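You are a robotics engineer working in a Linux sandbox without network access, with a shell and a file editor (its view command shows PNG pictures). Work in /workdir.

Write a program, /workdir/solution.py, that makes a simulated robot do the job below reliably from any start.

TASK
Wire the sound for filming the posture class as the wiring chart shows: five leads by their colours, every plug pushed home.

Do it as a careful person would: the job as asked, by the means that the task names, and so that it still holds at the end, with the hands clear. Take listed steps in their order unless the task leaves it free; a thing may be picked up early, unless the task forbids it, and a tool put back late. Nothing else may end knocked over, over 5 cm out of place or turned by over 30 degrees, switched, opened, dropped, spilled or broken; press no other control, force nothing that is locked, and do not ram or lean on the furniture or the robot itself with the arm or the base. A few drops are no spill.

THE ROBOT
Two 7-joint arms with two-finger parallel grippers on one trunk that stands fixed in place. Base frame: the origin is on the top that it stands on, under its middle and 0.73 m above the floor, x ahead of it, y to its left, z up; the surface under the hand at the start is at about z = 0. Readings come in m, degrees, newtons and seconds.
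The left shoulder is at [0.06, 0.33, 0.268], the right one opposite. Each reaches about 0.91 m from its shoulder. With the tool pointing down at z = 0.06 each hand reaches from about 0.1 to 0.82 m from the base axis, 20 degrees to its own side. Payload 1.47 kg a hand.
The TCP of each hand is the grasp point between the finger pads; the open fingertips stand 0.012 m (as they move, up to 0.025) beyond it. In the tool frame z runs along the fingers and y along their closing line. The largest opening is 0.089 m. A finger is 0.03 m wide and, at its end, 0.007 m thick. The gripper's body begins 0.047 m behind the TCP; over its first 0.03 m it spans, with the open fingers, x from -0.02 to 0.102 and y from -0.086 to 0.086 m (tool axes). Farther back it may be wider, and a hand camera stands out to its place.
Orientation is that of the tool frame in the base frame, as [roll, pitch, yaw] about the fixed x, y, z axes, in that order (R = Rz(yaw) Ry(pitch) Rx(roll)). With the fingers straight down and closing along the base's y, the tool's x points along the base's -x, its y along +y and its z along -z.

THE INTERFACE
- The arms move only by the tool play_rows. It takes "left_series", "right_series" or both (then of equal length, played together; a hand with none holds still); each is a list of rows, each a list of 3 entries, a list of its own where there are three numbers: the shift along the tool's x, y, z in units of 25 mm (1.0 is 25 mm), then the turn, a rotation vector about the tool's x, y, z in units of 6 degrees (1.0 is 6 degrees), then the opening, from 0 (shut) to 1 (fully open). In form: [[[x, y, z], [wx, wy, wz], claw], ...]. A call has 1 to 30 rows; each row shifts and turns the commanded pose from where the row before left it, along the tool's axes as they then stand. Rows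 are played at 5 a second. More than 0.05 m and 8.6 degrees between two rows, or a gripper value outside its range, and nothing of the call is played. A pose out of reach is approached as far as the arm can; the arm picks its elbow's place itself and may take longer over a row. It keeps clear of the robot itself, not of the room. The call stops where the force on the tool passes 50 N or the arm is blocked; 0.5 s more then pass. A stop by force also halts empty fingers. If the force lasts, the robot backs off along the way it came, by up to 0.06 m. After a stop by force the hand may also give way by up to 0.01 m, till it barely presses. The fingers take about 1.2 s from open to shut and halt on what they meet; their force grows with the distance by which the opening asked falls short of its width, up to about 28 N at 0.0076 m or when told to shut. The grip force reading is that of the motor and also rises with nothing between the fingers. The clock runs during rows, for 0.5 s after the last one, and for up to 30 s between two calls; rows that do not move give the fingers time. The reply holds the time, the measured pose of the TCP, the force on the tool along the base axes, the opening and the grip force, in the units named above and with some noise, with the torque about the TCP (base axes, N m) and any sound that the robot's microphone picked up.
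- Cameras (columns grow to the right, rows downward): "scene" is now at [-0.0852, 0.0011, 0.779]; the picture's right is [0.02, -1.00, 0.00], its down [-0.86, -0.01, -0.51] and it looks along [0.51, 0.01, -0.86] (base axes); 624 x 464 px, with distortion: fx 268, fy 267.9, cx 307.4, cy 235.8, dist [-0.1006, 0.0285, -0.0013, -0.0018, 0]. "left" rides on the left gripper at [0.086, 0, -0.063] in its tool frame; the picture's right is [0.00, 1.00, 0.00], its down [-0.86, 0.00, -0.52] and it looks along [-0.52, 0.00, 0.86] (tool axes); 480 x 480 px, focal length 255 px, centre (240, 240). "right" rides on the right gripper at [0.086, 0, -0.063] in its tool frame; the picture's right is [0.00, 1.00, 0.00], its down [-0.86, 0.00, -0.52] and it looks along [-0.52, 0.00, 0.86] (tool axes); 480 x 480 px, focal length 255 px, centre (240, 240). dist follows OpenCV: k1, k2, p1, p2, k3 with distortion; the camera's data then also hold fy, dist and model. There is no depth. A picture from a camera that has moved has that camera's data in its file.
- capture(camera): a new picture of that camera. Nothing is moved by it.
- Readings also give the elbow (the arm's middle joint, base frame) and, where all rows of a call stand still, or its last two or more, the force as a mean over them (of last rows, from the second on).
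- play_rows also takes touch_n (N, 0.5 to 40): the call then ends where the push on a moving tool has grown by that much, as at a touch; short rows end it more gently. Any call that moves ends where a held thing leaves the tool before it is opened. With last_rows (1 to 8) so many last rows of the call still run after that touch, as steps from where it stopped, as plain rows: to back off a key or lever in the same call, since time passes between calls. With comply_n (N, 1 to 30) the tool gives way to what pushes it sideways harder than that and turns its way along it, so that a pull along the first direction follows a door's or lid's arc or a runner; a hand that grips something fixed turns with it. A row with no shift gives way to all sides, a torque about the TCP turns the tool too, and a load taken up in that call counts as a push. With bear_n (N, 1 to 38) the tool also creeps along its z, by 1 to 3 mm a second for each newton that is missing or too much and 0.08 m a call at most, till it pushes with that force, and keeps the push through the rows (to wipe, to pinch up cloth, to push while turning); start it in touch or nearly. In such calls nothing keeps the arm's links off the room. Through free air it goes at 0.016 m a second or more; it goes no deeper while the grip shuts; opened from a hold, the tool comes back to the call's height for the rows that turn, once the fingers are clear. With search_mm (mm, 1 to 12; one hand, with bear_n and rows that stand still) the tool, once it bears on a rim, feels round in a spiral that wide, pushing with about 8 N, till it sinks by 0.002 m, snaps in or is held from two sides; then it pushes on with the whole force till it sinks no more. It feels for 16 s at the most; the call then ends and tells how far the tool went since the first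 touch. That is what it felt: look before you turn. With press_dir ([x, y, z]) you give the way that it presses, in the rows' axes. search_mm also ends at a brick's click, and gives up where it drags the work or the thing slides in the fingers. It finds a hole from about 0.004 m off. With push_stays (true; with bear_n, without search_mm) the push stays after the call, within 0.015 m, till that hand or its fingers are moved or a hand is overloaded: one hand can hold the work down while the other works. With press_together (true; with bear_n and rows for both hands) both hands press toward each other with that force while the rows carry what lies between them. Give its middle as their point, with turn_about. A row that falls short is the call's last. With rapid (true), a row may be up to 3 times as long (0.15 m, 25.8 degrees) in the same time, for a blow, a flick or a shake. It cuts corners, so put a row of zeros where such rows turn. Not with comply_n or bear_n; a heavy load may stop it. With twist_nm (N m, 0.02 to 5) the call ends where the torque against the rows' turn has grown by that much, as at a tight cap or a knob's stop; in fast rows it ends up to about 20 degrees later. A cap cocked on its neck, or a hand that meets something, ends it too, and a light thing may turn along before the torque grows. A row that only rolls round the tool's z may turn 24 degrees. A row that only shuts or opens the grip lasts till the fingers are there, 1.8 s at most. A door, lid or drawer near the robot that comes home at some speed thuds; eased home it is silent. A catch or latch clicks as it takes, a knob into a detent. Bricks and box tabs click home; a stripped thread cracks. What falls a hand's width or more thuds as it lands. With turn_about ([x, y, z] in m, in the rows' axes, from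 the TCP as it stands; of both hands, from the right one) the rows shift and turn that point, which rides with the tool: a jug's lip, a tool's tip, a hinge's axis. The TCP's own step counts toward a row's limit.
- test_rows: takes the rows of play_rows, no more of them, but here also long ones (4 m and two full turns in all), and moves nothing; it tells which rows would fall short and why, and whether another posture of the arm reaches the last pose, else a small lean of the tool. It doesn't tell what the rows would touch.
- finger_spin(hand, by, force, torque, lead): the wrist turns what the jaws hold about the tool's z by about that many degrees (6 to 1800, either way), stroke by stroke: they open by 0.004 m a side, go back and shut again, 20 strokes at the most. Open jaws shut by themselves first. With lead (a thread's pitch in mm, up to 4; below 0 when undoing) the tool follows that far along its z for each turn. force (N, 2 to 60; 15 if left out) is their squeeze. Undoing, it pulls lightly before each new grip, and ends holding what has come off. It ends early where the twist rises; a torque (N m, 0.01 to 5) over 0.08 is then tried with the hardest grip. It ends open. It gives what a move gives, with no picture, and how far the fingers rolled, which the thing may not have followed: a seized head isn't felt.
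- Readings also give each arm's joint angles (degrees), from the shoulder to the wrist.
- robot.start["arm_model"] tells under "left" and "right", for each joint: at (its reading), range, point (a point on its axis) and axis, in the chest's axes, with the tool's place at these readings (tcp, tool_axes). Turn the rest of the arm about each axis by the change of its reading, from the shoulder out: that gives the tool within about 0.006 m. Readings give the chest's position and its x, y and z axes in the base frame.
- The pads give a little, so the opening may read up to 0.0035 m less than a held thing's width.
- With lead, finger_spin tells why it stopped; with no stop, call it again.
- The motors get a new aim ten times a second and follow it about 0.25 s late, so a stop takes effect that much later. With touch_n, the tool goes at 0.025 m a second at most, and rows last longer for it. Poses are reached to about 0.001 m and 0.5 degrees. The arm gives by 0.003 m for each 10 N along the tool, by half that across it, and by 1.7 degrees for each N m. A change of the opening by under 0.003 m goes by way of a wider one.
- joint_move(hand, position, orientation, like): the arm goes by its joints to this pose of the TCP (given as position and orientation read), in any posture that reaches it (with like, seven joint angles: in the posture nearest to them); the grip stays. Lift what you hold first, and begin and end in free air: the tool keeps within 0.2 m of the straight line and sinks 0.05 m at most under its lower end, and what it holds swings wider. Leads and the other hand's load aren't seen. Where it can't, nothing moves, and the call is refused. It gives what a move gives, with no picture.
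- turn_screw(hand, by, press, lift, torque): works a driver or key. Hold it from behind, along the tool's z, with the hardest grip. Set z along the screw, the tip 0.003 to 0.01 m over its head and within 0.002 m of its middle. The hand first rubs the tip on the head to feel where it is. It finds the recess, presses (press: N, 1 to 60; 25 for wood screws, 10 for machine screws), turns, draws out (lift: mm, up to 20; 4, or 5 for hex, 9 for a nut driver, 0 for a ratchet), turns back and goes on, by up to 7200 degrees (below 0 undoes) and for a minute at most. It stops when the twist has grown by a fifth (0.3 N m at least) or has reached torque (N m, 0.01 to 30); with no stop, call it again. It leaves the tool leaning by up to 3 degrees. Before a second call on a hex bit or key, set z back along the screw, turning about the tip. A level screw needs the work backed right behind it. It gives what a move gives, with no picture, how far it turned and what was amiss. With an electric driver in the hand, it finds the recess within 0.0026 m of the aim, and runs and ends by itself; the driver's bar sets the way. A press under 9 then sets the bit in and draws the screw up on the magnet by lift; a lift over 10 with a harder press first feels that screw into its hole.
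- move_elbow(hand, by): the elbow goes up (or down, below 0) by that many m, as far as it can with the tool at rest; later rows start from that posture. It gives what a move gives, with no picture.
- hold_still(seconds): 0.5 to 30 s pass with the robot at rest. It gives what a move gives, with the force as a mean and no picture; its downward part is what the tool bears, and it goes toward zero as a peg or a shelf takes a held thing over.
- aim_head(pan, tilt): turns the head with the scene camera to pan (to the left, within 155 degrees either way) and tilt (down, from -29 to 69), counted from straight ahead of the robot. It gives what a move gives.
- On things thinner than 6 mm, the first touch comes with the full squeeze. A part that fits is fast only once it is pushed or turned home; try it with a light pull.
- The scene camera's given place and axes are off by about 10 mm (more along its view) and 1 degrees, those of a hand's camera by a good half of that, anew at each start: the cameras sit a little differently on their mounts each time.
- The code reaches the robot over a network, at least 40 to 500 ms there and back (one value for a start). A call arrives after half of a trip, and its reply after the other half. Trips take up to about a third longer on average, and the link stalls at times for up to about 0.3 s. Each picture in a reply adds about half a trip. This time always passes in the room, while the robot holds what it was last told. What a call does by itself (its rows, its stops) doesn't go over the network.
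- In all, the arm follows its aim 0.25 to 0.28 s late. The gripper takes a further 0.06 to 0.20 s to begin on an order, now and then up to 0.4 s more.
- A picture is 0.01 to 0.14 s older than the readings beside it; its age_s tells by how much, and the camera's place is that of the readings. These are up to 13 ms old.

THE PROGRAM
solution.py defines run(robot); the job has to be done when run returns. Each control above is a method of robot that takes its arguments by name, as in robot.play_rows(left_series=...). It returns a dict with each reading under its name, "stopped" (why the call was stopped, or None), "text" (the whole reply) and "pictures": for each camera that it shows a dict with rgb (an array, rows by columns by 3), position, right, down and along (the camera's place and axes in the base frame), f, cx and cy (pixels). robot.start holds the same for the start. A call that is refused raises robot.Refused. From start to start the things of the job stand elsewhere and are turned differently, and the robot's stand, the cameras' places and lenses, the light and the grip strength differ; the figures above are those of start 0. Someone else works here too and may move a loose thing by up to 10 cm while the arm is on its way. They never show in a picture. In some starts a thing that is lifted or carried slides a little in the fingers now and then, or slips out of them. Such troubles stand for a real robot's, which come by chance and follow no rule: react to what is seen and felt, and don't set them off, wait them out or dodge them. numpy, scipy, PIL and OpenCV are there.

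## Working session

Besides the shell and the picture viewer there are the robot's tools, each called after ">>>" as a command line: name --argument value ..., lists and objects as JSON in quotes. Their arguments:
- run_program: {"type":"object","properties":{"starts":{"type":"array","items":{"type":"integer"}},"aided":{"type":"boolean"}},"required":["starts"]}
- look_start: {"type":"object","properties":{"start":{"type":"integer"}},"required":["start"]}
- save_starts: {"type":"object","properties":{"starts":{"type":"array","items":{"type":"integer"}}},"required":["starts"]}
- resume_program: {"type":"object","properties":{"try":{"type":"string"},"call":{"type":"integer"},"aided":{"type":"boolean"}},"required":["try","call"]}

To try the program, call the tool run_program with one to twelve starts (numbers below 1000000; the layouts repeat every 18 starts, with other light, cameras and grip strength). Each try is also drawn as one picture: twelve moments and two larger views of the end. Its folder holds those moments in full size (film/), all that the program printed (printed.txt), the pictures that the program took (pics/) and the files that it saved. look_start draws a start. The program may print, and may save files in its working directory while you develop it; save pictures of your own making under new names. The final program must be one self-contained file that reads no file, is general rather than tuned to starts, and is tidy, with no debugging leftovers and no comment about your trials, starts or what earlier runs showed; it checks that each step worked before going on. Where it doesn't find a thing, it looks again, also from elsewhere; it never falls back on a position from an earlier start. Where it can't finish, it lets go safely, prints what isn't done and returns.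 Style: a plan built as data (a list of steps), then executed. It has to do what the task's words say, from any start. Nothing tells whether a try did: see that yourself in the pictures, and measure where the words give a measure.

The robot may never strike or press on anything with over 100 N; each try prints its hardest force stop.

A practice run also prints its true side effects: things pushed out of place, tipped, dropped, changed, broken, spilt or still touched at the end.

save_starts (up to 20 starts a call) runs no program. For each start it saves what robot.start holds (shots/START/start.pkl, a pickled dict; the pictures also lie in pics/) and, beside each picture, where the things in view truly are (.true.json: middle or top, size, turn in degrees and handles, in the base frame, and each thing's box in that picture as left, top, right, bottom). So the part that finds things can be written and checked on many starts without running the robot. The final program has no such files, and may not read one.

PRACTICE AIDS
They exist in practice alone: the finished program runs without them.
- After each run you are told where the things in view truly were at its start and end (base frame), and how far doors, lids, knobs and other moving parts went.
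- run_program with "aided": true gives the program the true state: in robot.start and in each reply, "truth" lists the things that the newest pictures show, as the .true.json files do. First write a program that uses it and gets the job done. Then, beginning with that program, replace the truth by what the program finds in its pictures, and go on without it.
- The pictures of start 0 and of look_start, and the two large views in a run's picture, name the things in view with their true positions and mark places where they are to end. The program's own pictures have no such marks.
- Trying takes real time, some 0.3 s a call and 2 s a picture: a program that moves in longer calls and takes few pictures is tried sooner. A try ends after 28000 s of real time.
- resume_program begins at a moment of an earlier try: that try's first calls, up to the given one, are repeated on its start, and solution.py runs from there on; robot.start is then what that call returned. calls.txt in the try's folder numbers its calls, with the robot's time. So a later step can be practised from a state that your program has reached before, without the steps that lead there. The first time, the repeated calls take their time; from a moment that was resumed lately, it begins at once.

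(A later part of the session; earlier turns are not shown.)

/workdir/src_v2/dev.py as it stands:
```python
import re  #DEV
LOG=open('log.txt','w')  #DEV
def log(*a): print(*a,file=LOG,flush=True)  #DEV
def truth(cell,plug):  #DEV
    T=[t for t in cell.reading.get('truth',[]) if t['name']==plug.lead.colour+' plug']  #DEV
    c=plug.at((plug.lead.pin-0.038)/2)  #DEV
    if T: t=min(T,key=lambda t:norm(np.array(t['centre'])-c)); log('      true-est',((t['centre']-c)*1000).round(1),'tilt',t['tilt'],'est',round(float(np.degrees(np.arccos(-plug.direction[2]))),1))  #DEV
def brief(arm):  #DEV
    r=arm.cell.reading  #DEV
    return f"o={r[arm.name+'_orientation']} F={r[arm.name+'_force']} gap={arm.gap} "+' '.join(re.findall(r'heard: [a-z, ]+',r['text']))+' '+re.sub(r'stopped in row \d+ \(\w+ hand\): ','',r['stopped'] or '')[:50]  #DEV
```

View /workdir/v/a.png

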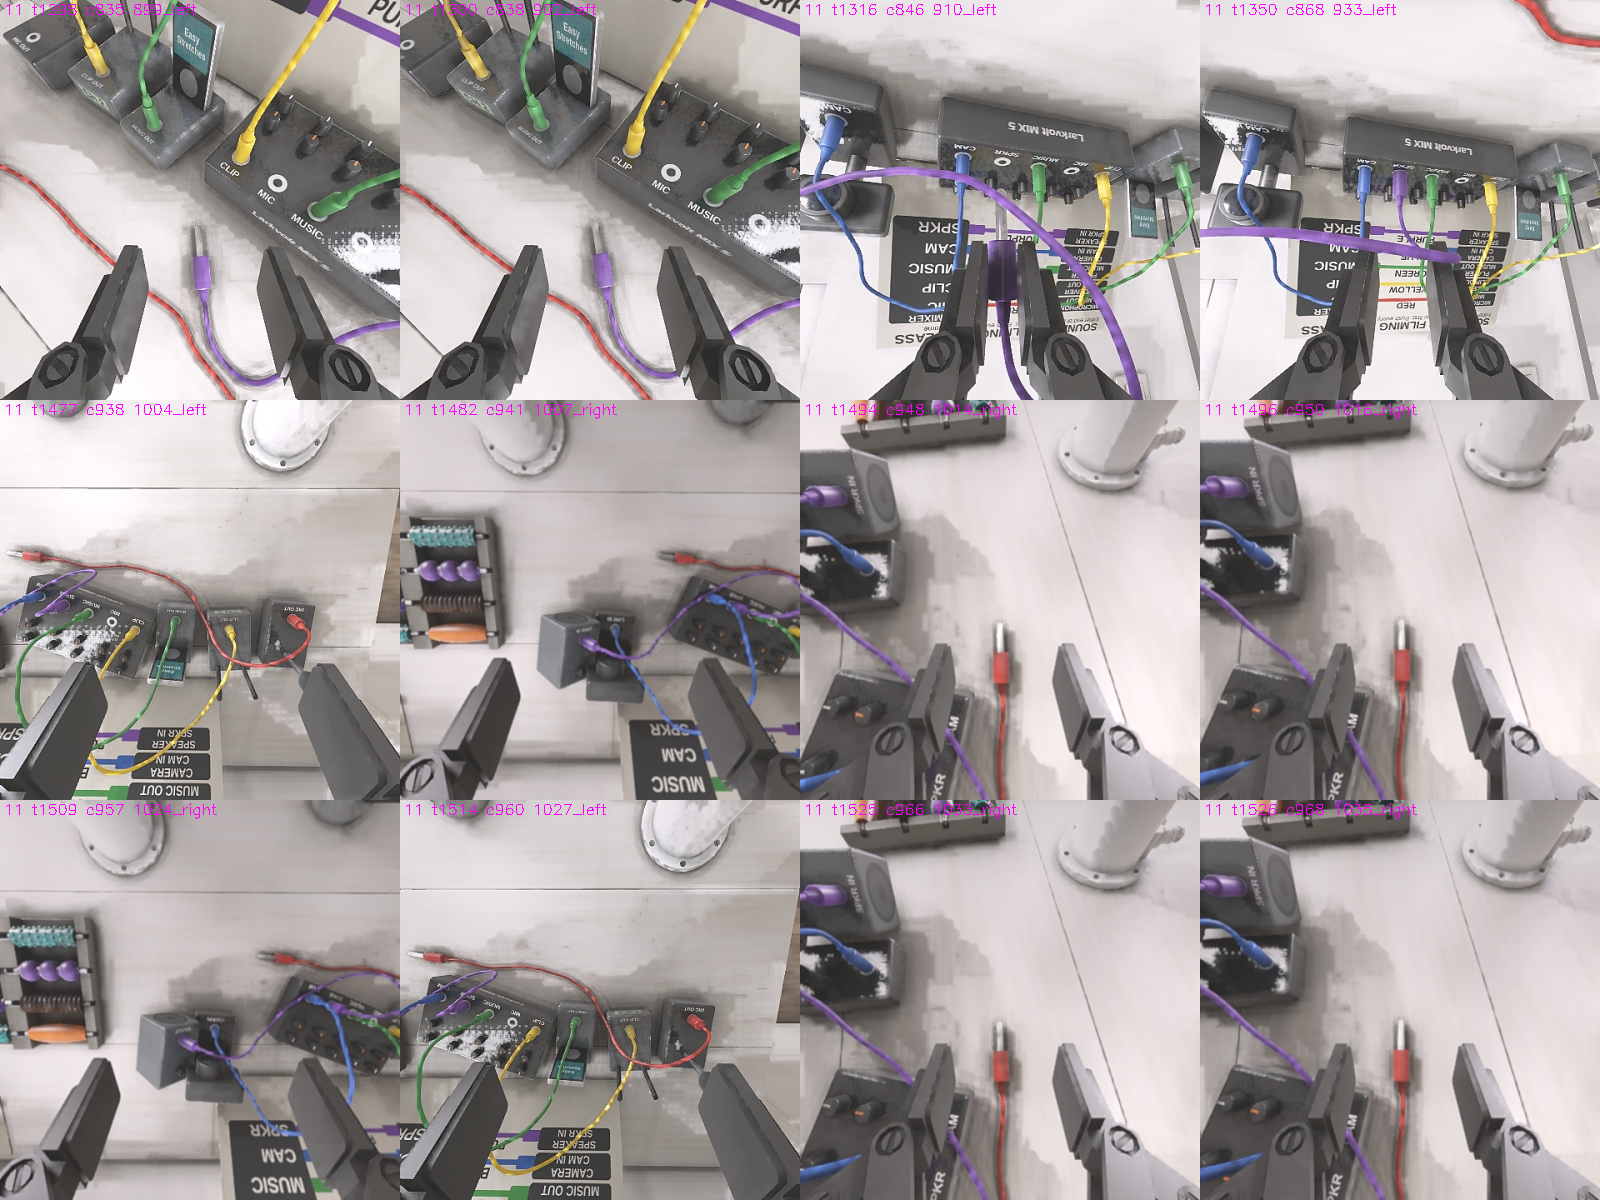

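```bash
cd /workdir && wc -l src/*.py && cat src/p1.py
```

```text
   11 src/dev.py
  483 src/p1.py
  207 src/p2.py
  151 src/p3.py
  634 src/p4.py
   86 src/t_job.py
   40 src/t_probe.py
   31 src/t_survey.py
 1643 total
"""Wires the sound for the posture class: five leads, each plug pushed home in its socket.

Each plug is taken from the table with a leaning hand, turned upright, lined up over its socket by
that hand's camera, felt into the hole with light taps and pushed until it snaps home.
Lengths are in metres and angles in degrees; a pose is a pair (position, rotation matrix).
"""
from dataclasses import dataclass, field
from itertools import combinations, islice, permutations, product

import cv2
import numpy as np
from PIL import Image, ImageDraw, ImageFont
from scipy import ndimage
from scipy.optimize import least_squares, linear_sum_assignment
from scipy.spatial.transform import Rotation

UP = np.array([0.0, 0.0, 1.0])
STILL = (np.zeros(3), np.zeros(3))
HANDS = ("left", "right")
FULL_GAP = 0.089
FINGER_END = 0.025
FINGER_HALF = 0.015
FINGER_THICK = 0.007
CAMERA_AT = np.array([0.086, 0.0, -0.063])
CAMERA_SLANT = 31.2
CARRY_HEIGHT = 0.165

BODY = 0.028
RELIEF = 0.010
RING_RADIUS = 0.0083
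HOLE_RADII = (0.0022, 0.0036)
LABEL_AHEAD = 0.0162


@dataclass(frozen=True)
class Lead:
    """A lead's colour, and the size of the plugs at its ends."""
    colour: str
    hue: float
    saturation: float
    radius: float
    pin: float
    pin_radius: float


@dataclass(frozen=True)
class Panel:
    """What surrounds a socket: its height, its lettering's size, and blocks (from, to, half width, top) behind it."""
    top: float
    lettering: tuple
    blocks: tuple


RED = Lead("red", 3, 0.52, 0.0075, 0.030, 0.0032)
YELLOW = Lead("yellow", 51, 0.56, 0.006, 0.014, 0.0018)
GREEN = Lead("green", 124, 0.34, 0.006, 0.014, 0.0018)
BLUE = Lead("blue", 222, 0.44, 0.006, 0.014, 0.0018)
PURPLE = Lead("purple", 267, 0.35, 0.0075, 0.030, 0.0032)
LEADS = (RED, YELLOW, GREEN, BLUE, PURPLE)

MIXER_BLOCKS = ((-0.025, 0.086, 0.024, 0.049), (0.03, 0.086, 0.024, 0.06))
PANELS = {
    "MIC OUT": Panel(0.0427, (0.031, 0.0056), ((-0.025, 0.086, 0.035, 0.043), (0.025, 0.086, 0.025, 0.186))),
    "CLIP OUT": Panel(0.0388, (0.031, 0.005), ((-0.025, 0.076, 0.035, 0.039), (0.055, 0.076, 0.035, 0.116))),
    "MUSIC OUT": Panel(0.0327, (0.031, 0.0042), ((-0.025, 0.076, 0.031, 0.033), (0.04, 0.076, 0.031, 0.11))),
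    "CAM IN": Panel(0.031, (0.029, 0.0058), ((-0.025, 0.086, 0.034, 0.031), (0.022, 0.086, 0.042, 0.115))),
    "SPKR IN": Panel(0.071, (0.031, 0.0056), ((-0.026, 0.076, 0.036, 0.071), (0.035, 0.076, 0.02, 0.082))),
    "CLIP": Panel(0.0489, (0.019, 0.0058), MIXER_BLOCKS),
    "MIC": Panel(0.0489, (0.015, 0.0058), MIXER_BLOCKS),
    "MUSIC": Panel(0.0489, (0.0265, 0.0058), MIXER_BLOCKS),
    "SPKR": Panel(0.0489, (0.0225, 0.0058), MIXER_BLOCKS),
    "CAM": Panel(0.0489, (0.0185, 0.0058), MIXER_BLOCKS),
}


@dataclass
class Socket:
    label: str
    place: np.ndarray
    turn: float
    lead: Lead = None
    home: bool = False
    failed_approaches: list = field(default_factory=list)


@dataclass
class Plug:
    """The shoulder is the middle of the body's front face; the direction is that of the pin."""
    lead: Lead
    shoulder: np.ndarray
    direction: np.ndarray

    def at(self, along):
        return self.shoulder + np.multiply.outer(along, self.direction)

    def carried(self, before, after):
        """The plug, had it gone with a hand from one pose to another."""
        R = after[1] @ before[1].T
        return Plug(self.lead, after[0] + R @ (self.shoulder - before[0]), R @ self.direction)


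@dataclass
class Hold:
    """What a hand has taken: the plug as it lay, the hand's pose there, the fingers' gap, and the plug in the tool's axes."""
    plug: Plug
    pose: tuple
    gap: float
    held: Plug


class Setback(Exception):
    """A step did not work out; the message says what was seen or felt."""


class Refusal(Setback):
    """The robot would not carry out a call."""


# ---------------------------------------------------------------- geometry

def norm(v):
    return np.linalg.norm(v, axis=-1)


def unit(v):
    return v / norm(v)[..., None]


def dot(a, b):
    return np.sum(a * b, axis=-1)


def apply(R, v):
    return (R @ np.asarray(v, float)[..., None])[..., 0]


def inverse(R):
    return np.swapaxes(R, -1, -2)


def wrap(degrees):
    return (degrees + 180) % 360 - 180


def heading(azimuth):
    a = np.radians(azimuth)
    return np.stack([np.cos(a), np.sin(a), 0 * a], axis=-1)


def azimuth_of(v):
    return np.degrees(np.arctan2(v[..., 1], v[..., 0]))


def axis_rotation(axis, radians):
    a = np.asarray(radians, float)[..., None, None]
    K = np.cross(np.eye(3), np.asarray(axis, float)[..., None, :])
    return np.eye(3) + np.sin(a) * K + (1 - np.cos(a)) * (K @ K)


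def angle_about(axis, a, b):
    """The turn about the axis that brings a towards b, in radians."""
    return np.arctan2(dot(axis, np.cross(a, b)), dot(a, b) - dot(a, axis) * dot(b, axis))


def angles_for_dot(axis, a, b, value):
    """Both turns of a about the axis after which its product with b has that value."""
    fixed = dot(a, axis) * dot(b, axis)
    c, s = dot(a, b) - fixed, dot(b, np.cross(axis, a))
    with np.errstate(invalid="ignore", divide="ignore"):
        spread = np.arccos((value - fixed) / np.hypot(c, s))
    return np.stack([np.arctan2(s, c) + spread, np.arctan2(s, c) - spread])


def leaning(azimuth, lean):
    """A hand with its camera on the azimuth's side, the fingers leaning that way from straight down."""
    d, a = heading(azimuth), np.radians(lean)
    x, z = d * np.cos(a) + UP * np.sin(a), d * np.sin(a) - UP * np.cos(a)
    return np.stack([x, np.cross(z, x), z], axis=1)


def shifted(pose, by):
    return pose[0] + by, pose[1]


def box_distance(points, boxes):
    """Distance of each point to the nearest upright box (x, y, azimuth, half length, half width, top)."""
    boxes = np.asarray(boxes, float)
    dx, dy = points[..., None, 0] - boxes[:, 0], points[..., None, 1] - boxes[:, 1]
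    c, s = np.cos(np.radians(boxes[:, 2])), np.sin(np.radians(boxes[:, 2]))
    u = np.maximum(np.abs(dx * c + dy * s) - boxes[:, 3], 0)
    v = np.maximum(np.abs(dy * c - dx * s) - boxes[:, 4], 0)
    w = np.maximum(points[..., None, 2] - boxes[:, 5], 0)
    return np.sqrt((u * u + v * v + w * w).min(axis=-1))


# ---------------------------------------------------------------- the arms

def hand_balls(gap):
    """Balls (x, y, z, radius) in the tool frame that cover the gripper, its camera and the wrist."""
    balls = [(0.094, 0, -0.082, 0.022), (0.058, 0, -0.11, 0.016), (-0.04, 0, -0.105, 0.028),
             (0, 0, -0.068, 0.023), (0, 0, -0.165, 0.047), (0, 0, -0.205, 0.055), (0, 0, -0.247, 0.06)]
    for side in (-1, 1):
        pad = side * gap / 2
        balls += [(x, pad + side * 0.0035, 0.0215, 0.004) for x in (-0.0115, 0, 0.0115)]
        balls += [(x, pad + side * 0.006, z, 0.008) for x in (-0.008, 0.008) for z in (0.008, -0.008)]
        balls += [(x, pad + side * y, z, 0.009) for x in (-0.007, 0.007) for y, z in ((0.012, -0.022), (0.026, -0.037))]
        balls += [(0, pad + side * 0.029, -0.056, 0.014)]
        balls += [(0, side * 0.029, z, r) for z, r in ((-0.068, 0.024), (-0.095, 0.029), (-0.125, 0.034))]
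    return np.array(balls, float)


class Linkage:
    """Forward and inverse kinematics of one arm, from the model that the robot gives."""

    LINK_RADII = np.array([0.065, 0.065, 0.065, 0.08, 0.065, 0.06, 0.055, 0.05, 0.055])

    def __init__(self, model, chest):
        self.at = np.array(model["at"])
        self.low, self.high = np.array(model["range"]).T
        self.points = np.array(model["point"]) + chest
        self.axes = unit(np.array(model["axis"]))
        self.tcp = np.array(model["tcp"]) + chest
        self.tool = np.array(model["tool_axes"]).T
        self.shoulder = self.points[0]

    def frames(self, q):
        turns = np.radians(q - self.at)
        R, p, frames = np.eye(3), np.zeros(3), []
        for j, (axis, point) in enumerate(zip(self.axes, self.points)):
            step = axis_rotation(axis, turns[..., j])
            p, R = p + apply(R, point - apply(step, point)), R @ step
            frames.append((p, R))
        return frames

    def pose(self, q):
        p, R = self.frames(q)[6]
        return p + apply(R, self.tcp), R @ self.tool

    def balls(self, q, gap):
        """Centres and radii of balls over the links (first) and the hand, for postures q."""
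        frames = self.frames(q)
        upper, elbow, wrist = (frames[j][0] + apply(frames[j][1], self.points[j]) for j in (2, 3, 4))
        forearm = apply(frames[4][1], self.axes[4])
        forearm = forearm * np.sign(dot(forearm, elbow - wrist))[..., None]
        links = [self.shoulder + (upper - self.shoulder) * part for part in (0.35, 0.7, 1.0)] + [elbow]
        links += [wrist + forearm * back for back in (0.3, 0.22, 0.15, 0.075, 0.0)]
        hand = hand_balls(gap)
        p, R = frames[6]
        on_hand = p[..., None, :] + (self.tcp + hand[:, :3] @ self.tool.T) @ inverse(R)
        return np.concatenate([np.stack(links, axis=-2), on_hand], axis=-2), np.r_[self.LINK_RADII, hand[:, 3]]

    def base_balls(self, q):
        """Centres and radii of balls over the column and the shoulder, which bulges to one side."""
        (_, swivel), _, (p, R) = self.frames(q)[:3]
        bulge = self.shoulder - np.sign(self.shoulder[1]) * 0.06 * apply(swivel, self.axes[1])
        upper = unit(p + apply(R, self.points[2]) - self.shoulder)
        column = [self.shoulder * [1, 1, part] + 0 * bulge for part in (0.15, 0.45, 0.75, 1.0)]
        return np.stack(column + [bulge, bulge + 0.1 * upper], axis=-2), np.array([0.07, 0.075, 0.08, 0.08, 0.08, 0.07])

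    def postures(self, pose):
        """The postures that reach the pose, solved in closed form for each angle of the last joint."""
        a, elbow, wrist = self.axes, self.points[3], self.points[4]
        t7 = np.radians(np.arange(self.low[6], self.high[6], 3.0) - self.at[6])
        whole = pose[1] @ self.tool.T
        G = whole @ axis_rotation(a[6], -t7)
        reach = pose[0] + whole @ (self.points[6] - self.tcp) + apply(G, wrist - self.points[6]) - self.shoulder
        fore, upper = wrist - elbow, self.shoulder - elbow
        t4 = angles_for_dot(a[3], fore, upper, (fore @ fore + upper @ upper - dot(reach, reach)) / 2)
        R4 = axis_rotation(a[3], t4)
        aim = axis_rotation(unit(unit(apply(R4, fore) - upper) + unit(reach)), np.pi)
        swivel = angles_for_dot(unit(reach), apply(aim @ R4, a[4]), apply(G, a[5]), 0.0)
        R3 = axis_rotation(unit(reach), swivel) @ aim
        rest = inverse(R3 @ R4) @ G
        t5 = angle_about(a[4], a[5], apply(rest, a[5]))
        t6 = -angle_about(a[5], a[4], apply(inverse(rest), a[4]))
        t2 = angles_for_dot(a[1], a[2], a[0], dot(apply(R3, a[2]), a[0]))
        R2 = axis_rotation(a[1], t2)
        t1 = angle_about(a[0], apply(R2, a[2]), apply(R3, a[2]))
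        t3 = angle_about(a[2], a[1], apply(inverse(axis_rotation(a[0], t1) @ R2) @ R3, a[1]))
        q = np.degrees(np.stack(np.broadcast_arrays(t1, t2, t3, t4, t5, t6, t7), axis=-1)).reshape(-1, 7)
        middle = (self.low + self.high) / 2
        q = wrap(q + self.at - middle) + middle
        usable = np.all((q > self.low + 6) & (q < self.high - 6), axis=1)
        return q[usable & (q[:, 5] > 10) & (np.abs(q[:, [0, 2, 4]]).max(axis=1) < 140)]

    def strain(self, q):
        """How awkward a posture is: twisted, or near the end of a joint."""
        margin = np.minimum(q - self.low, self.high - q)
        twist = (q[..., 2] / 60) ** 2 + (q[..., 4] / 80) ** 2 + (q[..., 1] / 90) ** 2
        return twist + 6 * np.exp(-margin / 12).sum(axis=-1) + 6 * np.exp(-np.abs(q[..., 5]) / 15)


class Arm:
    """One arm with its gripper and camera; long moves are planned by joints, short ones are straight."""

    TRUNK = [(-0.02, 0, 0, 0.03, 0.03, 0.9), (0.0, 0, 0, 0.09, 0.03, 0.13), (0.02, 0, 0, 0.05, 0.05, 0.07)]
    PARKED = np.array([-65.0, -20, 0, 125, 0, 76, 0])

    def __init__(self, cell, name):
        start = cell.robot.start
        self.cell, self.name, self.side = cell, name, 1 if name == "left" else -1
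        self.linkage = Linkage(start["arm_model"][name], UP * start["chest position"][2])
        self.opening = min(self.gap, FULL_GAP)
        self.mount, self.white = np.zeros(6), np.ones(3)
        self.holding = None

    def reading(self, what):
        return np.array(self.cell.reading[f"{self.name}_{what}"])

    @property
    def pose(self):
        return self.reading("position"), Rotation.from_euler("xyz", self.reading("orientation"), degrees=True).as_matrix()

    @property
    def joints(self):
        return self.reading("joint angles")

    @property
    def gap(self):
        return float(self.reading("finger_gap"))

    @property
    def other(self):
        return self.cell.arms[HANDS[self.side > 0]]

    def clearance(self, q, gap=None, other_at=None):
        """For postures q: the room left to the things on the table, and to the robot itself."""
        centres, radii = self.linkage.balls(q, self.gap if gap is None else gap)
        links = len(Linkage.LINK_RADII)
        spare = np.where(np.arange(len(radii)) < links, 0.03, 0.0)
        things = box_distance(centres, self.cell.obstacles()) - radii - spare
        big = radii > 0.02
        things[..., big] = np.minimum(things, centres[..., 2] - radii - spare)[..., big]
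        trunk = box_distance(centres, self.TRUNK) - radii
        base, base_radii = self.linkage.base_balls(q)
        own = norm(centres[..., links - 2:, None, :] - base[..., None, :, :]) - radii[links - 2:, None] - base_radii
        other_at = self.other.joints if other_at is None else other_at
        theirs, their_radii = (np.concatenate(parts) for parts in zip(self.other.linkage.balls(other_at, self.other.gap),
                                                                      self.other.linkage.base_balls(other_at)))
        mine, coarse = radii > 0.0075, their_radii > 0.0085
        apart = norm(centres[..., mine, None, :] - theirs[coarse]) - radii[mine, None] - their_radii[coarse] - 0.025
        return things.min(axis=-1), np.minimum.reduce([trunk.min(axis=-1), own.min(axis=(-1, -2)), apart.min(axis=(-1, -2))])

    def options(self, pose, margin=0.02, **setting):
        """The clear postures at a pose, with their costs."""
        q = self.linkage.postures(pose)
        if not len(q):
            return q, np.zeros(0)
        q = q[np.argsort(self.linkage.strain(q))][:120][::1 + (len(q) > 60)]
        things, robot = self.clearance(q, **setting)
        clear = (things > margin) & (robot > 0.005)
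        return q[clear], (self.linkage.strain(q) + 3 * np.exp(-np.maximum(robot, 0) / 0.025))[clear]

    def line_is_clear(self, a, b, held=None, **setting):
        """Whether a straight line of the joints is free; with a plug in the hand it must also be easy on the lead."""
        q = a + (b - a) * np.linspace(0, 1, int(np.abs(b - a).max() / 3) + 3)[:, None]
        if held is not None and not self.carries_gently(q, held):
            return False
        things, robot = self.clearance(q, **setting)
        return (things.min() > min(0.02, things[0] - 0.002, things[-1] - 0.002)
                and robot.min() > min(0.005, robot[0] - 0.002))

    def carries_gently(self, q, held):
        """Whether the plug keeps near its direct way and within its lead's reach, without twirling or hitting things."""
        p, R = self.linkage.pose(q)
        grip, tip = p + apply(R, held.at(-BODY)), p + apply(R, held.at(held.lead.pin))
        chord = grip[0] + (grip[-1] - grip[0]) * np.linspace(0, 1, 15)[:, None]
        twirl = np.degrees(Rotation.from_matrix(inverse(R[:-1]) @ R[1:]).magnitude().sum())
        room = np.minimum(box_distance(tip, self.cell.obstacles()), tip[:, 2])
        spans = [norm(grip - anchor) for anchor in self.cell.anchors(held.lead)]
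        return (norm(grip[:, None] - chord).min(axis=1).max() < 0.09 and twirl < 200
                and room.min() > min(0.03, room[0] - 0.004, room[-1] - 0.004)
                and all(span.max() < max(span[0], span[-1], 0.26) + 0.015 for span in spans))

    def swing(self, q):
        """Goes to a posture in a straight line of the joints, in stretches short enough to stay on it."""
        first = self.joints
        count = int(np.max(np.abs(q - first) / ([65] * 6 + [150]))) + 1
        for i in range(1, count + 1):
            like = first + (q - first) * i / count
            p, R = self.linkage.pose(like)
            self.cell.call("joint_move", hand=self.name, position=p.tolist(), like=like.tolist(),
                           orientation=Rotation.from_matrix(R).as_euler("xyz", degrees=True).tolist())
            if self.cell.reading["stopped"]:
                raise Setback(f"the {self.name} arm was stopped on its way: {self.cell.reading['stopped']}")

    def ways(self, goals):
        """Clear ways from the present posture to any of the goals: first the direct ones, then detours."""
        held = self.holding and self.holding.held
        for i, goal in enumerate(goals):
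            if self.line_is_clear(self.joints, goal, held):
                yield i, [goal]
        chance = np.random.default_rng(0)
        for spread, (i, goal) in product((12, 25, 45), enumerate(goals[:3])):
            now = self.joints
            vias = now + (goal - now) * chance.uniform(0.1, 0.9, (80, 1)) + chance.normal(0, spread, (80, 7))
            vias = np.clip(vias, self.linkage.low + 10, self.linkage.high - 10)
            things, robot = self.clearance(vias)
            usable = (things > 0.04) & (robot > 0.02) & (vias[:, 5] > 15)
            if held:
                start, end, places = (self.linkage.pose(q)[0] for q in (now, goal, vias))
                usable &= norm(places - start) + norm(places - end) < norm(end - start) + 0.08
            vias = vias[usable]
            for via in vias[np.argsort(norm(vias - now) + norm(vias - goal))][:20]:
                if self.line_is_clear(self.joints, via, held) and self.line_is_clear(via, goal, held):
                    yield i, [via, goal]

    def travel(self, goals):
        """Goes through free air to one of these postures, the earlier ones preferred; gives its number."""
        for i, way in islice(self.ways(goals), 8):
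            try:
                for q in way:
                    self.swing(q)
                return i
            except Refusal:
                continue
        raise Setback(f"the {self.name} arm has no clear way")

    def go(self, pose):
        q, costs = self.options(pose)
        self.travel(q[np.argsort(costs + norm(q - self.joints) / 150)][:30:4])

    def routes(self, stops, **setting):
        """Smooth chains of postures through stops of (pose, margin), with their costs: one for each last posture."""
        chains, total = np.zeros((1, 0, 7)), np.zeros(1)
        for pose, margin in stops:
            q, costs = self.options(pose, margin, **setting)
            step = q[:, None] - chains[:, -1] if chains.size else np.zeros((len(q), 1, 7))
            sums = total + np.where(np.abs(step).max(axis=-1, initial=0) < 40, dot(step, step) / 60 ** 2, np.inf)
            reached = np.isfinite(sums).any(axis=1)
            if not reached.any():
                return np.zeros((0, len(stops), 7)), np.zeros(0)
            chains = np.concatenate([chains[sums.argmin(axis=1)], q[:, None]], axis=1)[reached]
            total = (sums.min(axis=1) + costs / len(stops))[reached]
        return chains, total

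    def play(self, rows, **limits):
        """Plays rows of (shift, turn) in the tool's axes; tells whether something stopped them."""
        series = [[(np.asarray(shift) / 0.025).tolist(), (np.asarray(turn) / 6).tolist(), self.opening / FULL_GAP]
                  for shift, turn in rows]
        return bool(self.cell.call("play_rows", **{f"{self.name}_series": series}, **limits)["stopped"])

    def slide(self, pose, step=0.02, rest=0, **limits):
        """Moves straight to a pose nearby and rests there for some rows; tells whether something stopped the hand."""
        p, R = self.pose
        turn = Rotation.from_matrix(R.T @ pose[1]).as_rotvec(degrees=True)
        count = int(np.clip(np.ceil(max(norm(pose[0] - p) / step, norm(turn) / 5)), 1, 30 - rest))
        along = [R @ Rotation.from_rotvec(turn * i / count, degrees=True).as_matrix() for i in range(count)]
        return self.play([(Ri.T @ (pose[0] - p) / count, turn / count) for Ri in along] + [STILL] * rest, **limits)

    def set_gap(self, gap):
        if gap != self.opening:
            self.opening = gap
            self.play([STILL])

    def check_hold(self):
        if self.holding and self.gap < self.holding.gap - 0.003:
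            raise Setback(f"the {self.holding.plug.lead.colour} plug has slipped from the pads")

    def let_go(self, gap):
        self.holding = None
        self.set_gap(gap)

    def look(self):
        return View(self.cell.call("capture", camera=self.name)["pictures"][self.name], self)

    def rise(self, height):
        p, R = self.pose
        if p[2] < height - 0.005:
            self.slide((p + UP * (height - p[2]), R))

    def park(self):
        """Takes the arm up and out to its own side, away from the other's work."""
        if np.abs(self.joints[:6] - self.PARKED[:6]).max() > 8:
            self.travel([np.r_[self.PARKED[:6], np.clip(self.joints[6], -160, 160)]])


def camera_pose(place, azimuth, tilt):
    """The hand's pose with its camera at that place, looking towards the azimuth, tilted from straight down."""
    R = leaning(azimuth + 180, CAMERA_SLANT - tilt)
    return np.asarray(place, float) - R @ CAMERA_AT, R
```

```bash
cd /workdir && cat src/p3.py src/dev.py build.py
```

```text
# ---------------------------------------------------------------- plugs

def match_plug(view, tint, lead, spot, normal, directions):
    """The plug near the spot, square to the normal and in one of the directions, that best suits the colour."""
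    r = lead.radius
    t, u = np.meshgrid(np.arange(0.012, -0.0461, -0.001), np.abs(np.arange(-0.016, 0.0161, 0.001)), indexing="ij")
    inside = [(t < -0.001) & (t > -BODY / 2) & (u < r - 0.001), (t < -BODY / 2) & (t > -BODY) & (u < r - 0.001),
              (t < -BODY - 0.003) & (u < 0.002)]
    outside = [(t > 0.003) & (u < r), (t < 0) & (t > -BODY) & (u > r + 0.003), (t < -BODY - 0.006) & (u > 0.0055) & (u < r + 0.004)]
    pattern = sum(sign * zone / zone.sum() for sign, zones in ((1, inside), (-1, outside)) for zone in zones) / 3
    best = -np.inf, None
    for direction in directions:
        grid = sheet(spot, direction, np.cross(normal, direction), 0.046, 0.026, 0.001)
        _, score, _, (j, i) = cv2.minMaxLoc(cv2.matchTemplate(view.sample(tint, grid), pattern.astype(np.float32), cv2.TM_CCORR))
        if score > best[0]:
            best = score, Plug(lead, grid[i + 12, j + 16], direction)
    return best


def lying_plugs(view, lead):
    """Plugs of the lead that seem to lie on the table in this picture, as (score, plug)."""
    tint, unhidden = view.tint(lead), view.unhidden()
    table = level_grid(np.array([0.24, 0, lead.radius]), 0.36, 0.64, 0.002)
    steep = norm((table - view.place)[..., :2]) < 1.2 * view.place[2]
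    plump = cv2.GaussianBlur(view.sample(tint, table), (0, 0), lead.radius / 0.003) * steep
    found = []
    for row, column, _ in peaks(plump, 0.55, 9)[:30]:
        score, plug = match_plug(view, tint, lead, grid_point(table, row, column), UP, heading(np.arange(0, 360, 10.0)))
        if score > 0.6 and view.sample(unhidden, plug.at(np.linspace(-0.04, 0.008, 7))[None]).min() > 0.5:
            found.append((score, plug))
    return found


def outline_distance(view, pixels, plug, stretch, radius):
    """How far each pixel lies outside the picture of a stretch of the plug's axis, thickened to a cylinder."""
    ends = plug.at(np.array(stretch))
    across = unit(np.cross(plug.direction, ends[0] - view.place))
    circle = np.radians(np.arange(0, 360, 7.5))[:, None]
    rim = radius * (np.cos(circle) * across + np.sin(circle) * np.cross(plug.direction, across))
    outline = view.project(ends[:, None] + rim).reshape(-1, 2)
    (x0, y0), (x1, y1) = view.project(ends[0] + rim[0]), view.project(ends[1] + rim[0])
    (x2, y2), (x3, y3) = view.project(ends[0] - rim[0]), view.project(ends[1] - rim[0])
    sides = np.array([np.arctan2(x1 - x0, y0 - y1), np.arctan2(x3 - x2, y2 - y3)])
    angles = np.r_[sides, sides + np.pi, sides.mean() + circle[::2, 0]]
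    normals = np.stack([np.cos(angles), np.sin(angles)])
    return (pixels @ normals - (outline @ normals).max(axis=0)).max(axis=1)


def fit_plug(guess, views, leeway):
    """Fits the plug's outline to its colour in the pictures; gives the plug and how much of the colour is amiss.

    The leeway says how freely the fit may leave the guess: along, sideways, upwards, in yaw and in pitch.
    """
    lead, plug = guess.lead, guess
    side = unit(np.cross(UP, guess.direction))
    axes = np.stack([guess.direction, side, np.cross(guess.direction, side)], axis=1)

    def moved(x):
        return Plug(lead, guess.shoulder + axes @ x[:3], unit(axes @ np.r_[1, x[3:5]]))

    def patch(view, reach):
        corners = view.project(plug.at(np.array([-BODY - RELIEF, 0])))
        scale = view.focal / norm(plug.shoulder - view.place)
        border = 1.5 * scale * (lead.radius + reach)
        low, high = np.clip([corners.min(axis=0) - border, corners.max(axis=0) + border], 0, len(view.rgb) - 1).astype(int)
        pixels = np.mgrid[low[0]:high[0] + 1, low[1]:high[1] + 1].reshape(2, -1).T
        columns, rows = pixels.T
        others = sum(view.tint(other)[rows, columns] for other in LEADS if other != lead)
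        use = (view.unhidden()[rows, columns] > 0) & (others < 0.25)
        use &= outline_distance(view, pixels, plug, (-BODY, 0), lead.radius) < scale * reach + 1
        if dot(view.place - plug.shoulder, plug.direction) > 0:
            use &= outline_distance(view, pixels, plug, (0, lead.pin), lead.radius / 3) > 1.5
        return view, pixels[use], view.tint(lead)[rows, columns][use]

    def misses(x, softness):
        trial, errors = moved(x), []
        for (view, pixels, tint), swell in zip(patches, x[5:]):
            outside = np.minimum(outline_distance(view, pixels, trial, (-BODY, 0), lead.radius),
                                 outline_distance(view, pixels, trial, (-BODY - RELIEF, -BODY), lead.radius * 0.55))
            errors.append(0.5 - 0.5 * np.tanh((outside - swell * 1000) / softness) - tint)
        return np.concatenate(errors + [x[:5] / leeway, x[5:] * 2000])

    x = np.zeros(5 + len(views))
    for reach, softness in ((0.006, 2.5), (0.003, 1.2)):
        patches = [patch(view, reach) for view in views]
        if min(len(pixels) for _, pixels, _ in patches) < 60:
            return guess, 1.0
        fit = least_squares(misses, x, args=(softness,), x_scale=[0.001] * 3 + [0.05] * 2 + [0.001] * len(views), max_nfev=12)
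        x, plug = fit.x, moved(fit.x)
    return plug, float(np.mean(fit.fun ** 2))


def held_plug(view, guess):
    """The plug between the pads, from its outline in the holding hand's picture; None if it does not show there.

    The picture tells its place along its axis and across the pads, but not how deep it sits between them.
    """
    lead, side, step = guess.lead, view.hand_pose[1][:, 1], 0.0002
    along, across = np.arange(-0.044, 0.044, step), np.arange(-0.013, 0.013, step)
    bulge = np.sqrt(np.maximum(lead.radius ** 2 - across ** 2, 0))[:, None] * np.cross(side, guess.direction)
    flat = guess.at(along)[:, None] + across[:, None] * side
    shades = np.sqrt(view.rgb.astype(np.float32))

    def rise(profile, reach):
        return ndimage.convolve1d(profile, np.r_[np.ones(reach), 0, -np.ones(reach)] / reach, axis=0)

    face = (flat + bulge)[:, np.abs(across) < 0.8 * lead.radius]
    fading = -rise(np.quantile(view.sample(view.tint(lead), face), 0.5, axis=1), 20) * (np.abs(along) < 0.014)
    if fading.max() < 0.25:
        return None
    sharp = np.median(norm(rise(view.sample(shades, face), 4)), axis=1)
    shoulder = along[np.argmax(sharp * np.exp(-((along - along[fading.argmax()] + 0.0005) / 0.003) ** 2))]
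    edges = np.sqrt(norm(ndimage.gaussian_filter(view.sample(shades, flat), (8, 1.5, 0), order=(0, 1, 0))))
    ahead = np.r_[np.arange(-0.026, -0.001, 0.001), np.arange(0.002, lead.pin - 0.003, 0.001)]
    half = np.where(ahead < 0, lead.radius, lead.pin_radius)
    offset, slope = (grid.reshape(-1, 1) for grid in np.meshgrid(np.arange(-0.0025, 0.0026, 0.0001), np.arange(-0.08, 0.081, 0.01)))
    scores = -3 * slope[:, 0] ** 2
    for sign in (-1, 1):
        places = np.broadcast_arrays((shoulder + ahead - along[0]) / step, (offset + slope * ahead + sign * half - across[0]) / step)
        scores = scores + ndimage.map_coordinates(edges, places, order=1).mean(axis=1)
    best = scores.argmax()
    return Plug(lead, guess.at(shoulder) + side * offset[best], unit(guess.direction + side * slope[best]))


def covered(views, points, plug=None, leads=LEADS):
    """For table points: how surely a cable lies there in every picture that shows them, the plug itself aside."""
    result = np.full(points.shape[:-1], np.inf)
    for view in views:
        colour = sum(view.sample(view.tint(lead), points) for lead in leads)
        if plug is not None:
            pixels = view.project(points).reshape(-1, 2)
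            own = np.minimum(outline_distance(view, pixels, plug, (-BODY, 0), plug.lead.radius + 0.002),
                             outline_distance(view, pixels, plug, (-BODY - RELIEF, -BODY), 0.0055))
            colour = colour - (own < 0.5).reshape(colour.shape) * view.sample(view.tint(plug.lead), points)
        result = np.where(view.sample(view.unhidden(), points) > 0.5, np.minimum(result, colour), result)
    return np.where(np.isfinite(result), np.clip(2.5 * result - 0.5, 0, 1), 0.0)


def overlaid(views, lead):
    """How much each other lead lies on top of this one: its colour where the lead's own has a short gap."""
    totals = dict.fromkeys(LEADS, 0.0)
    table = level_grid(np.array([0.24, 0, 0.004]), 0.2, 0.46, 0.001)
    for view in views:
        own = (view.sample(view.tint(lead), table) > 0.3).astype(np.uint8)
        gaps = cv2.morphologyEx(own, cv2.MORPH_CLOSE, np.ones((3, 31), np.uint8)) - own
        gaps = gaps * view.sample(view.unhidden(), table)
        for other in LEADS:
            totals[other] += (view.sample(view.tint(other), table) * gaps).sum() * (other != lead) / len(views)
    return totals


import re  #DEV
LOG=open('log.txt','w')  #DEV
def log(*a): print(re.sub(' +',' ',' '.join(str(x) for x in a)).replace('\n',''),file=LOG,flush=True)  #DEV
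def truth(cell,plug):  #DEV
    T=[t for t in cell.reading.get('truth',[]) if t['name']==plug.lead.colour+' plug']  #DEV
    c=plug.at((plug.lead.pin-0.038)/2)  #DEV
    if T: t=min(T,key=lambda t:norm(np.array(t['centre'])-c)); return 'TRUE '+str(((t['centre']-c)*1000).round(1))+' tilt '+str(t['tilt'])  #DEV
def brief(arm):  #DEV
    r=arm.cell.reading  #DEV
    return f"F={r[arm.name+'_force']} gap={arm.gap} "+' '.join(re.findall(r'heard: [a-z, ]+',r['text']))+' '+re.sub(r'stopped in row \d+ \(\w+ hand\): ','',r['stopped'] or '')[:14]  #DEV
Grasp.__repr__=lambda g:f'G({g.back*1000:.0f},{g.skew},{g.lean},{g.roll})'  #DEV
import sys,glob
parts=sorted(glob.glob('/workdir/src/p[0-9].py'))
s=''.join(open(p).read() for p in parts)
if 'final' in sys.argv: s=''.join(l for l in s.splitlines(True) if '#DEV' not in l)
else: s+='\n\n'+open('/workdir/src/dev.py').read()
for a in sys.argv[1:]:
    if a.endswith('.py'): s+='\n'+open(a).read()
open('/workdir/solution.py','w').write(s); compile(s,'s','exec'); print(s.count('\n'),'lines')
```

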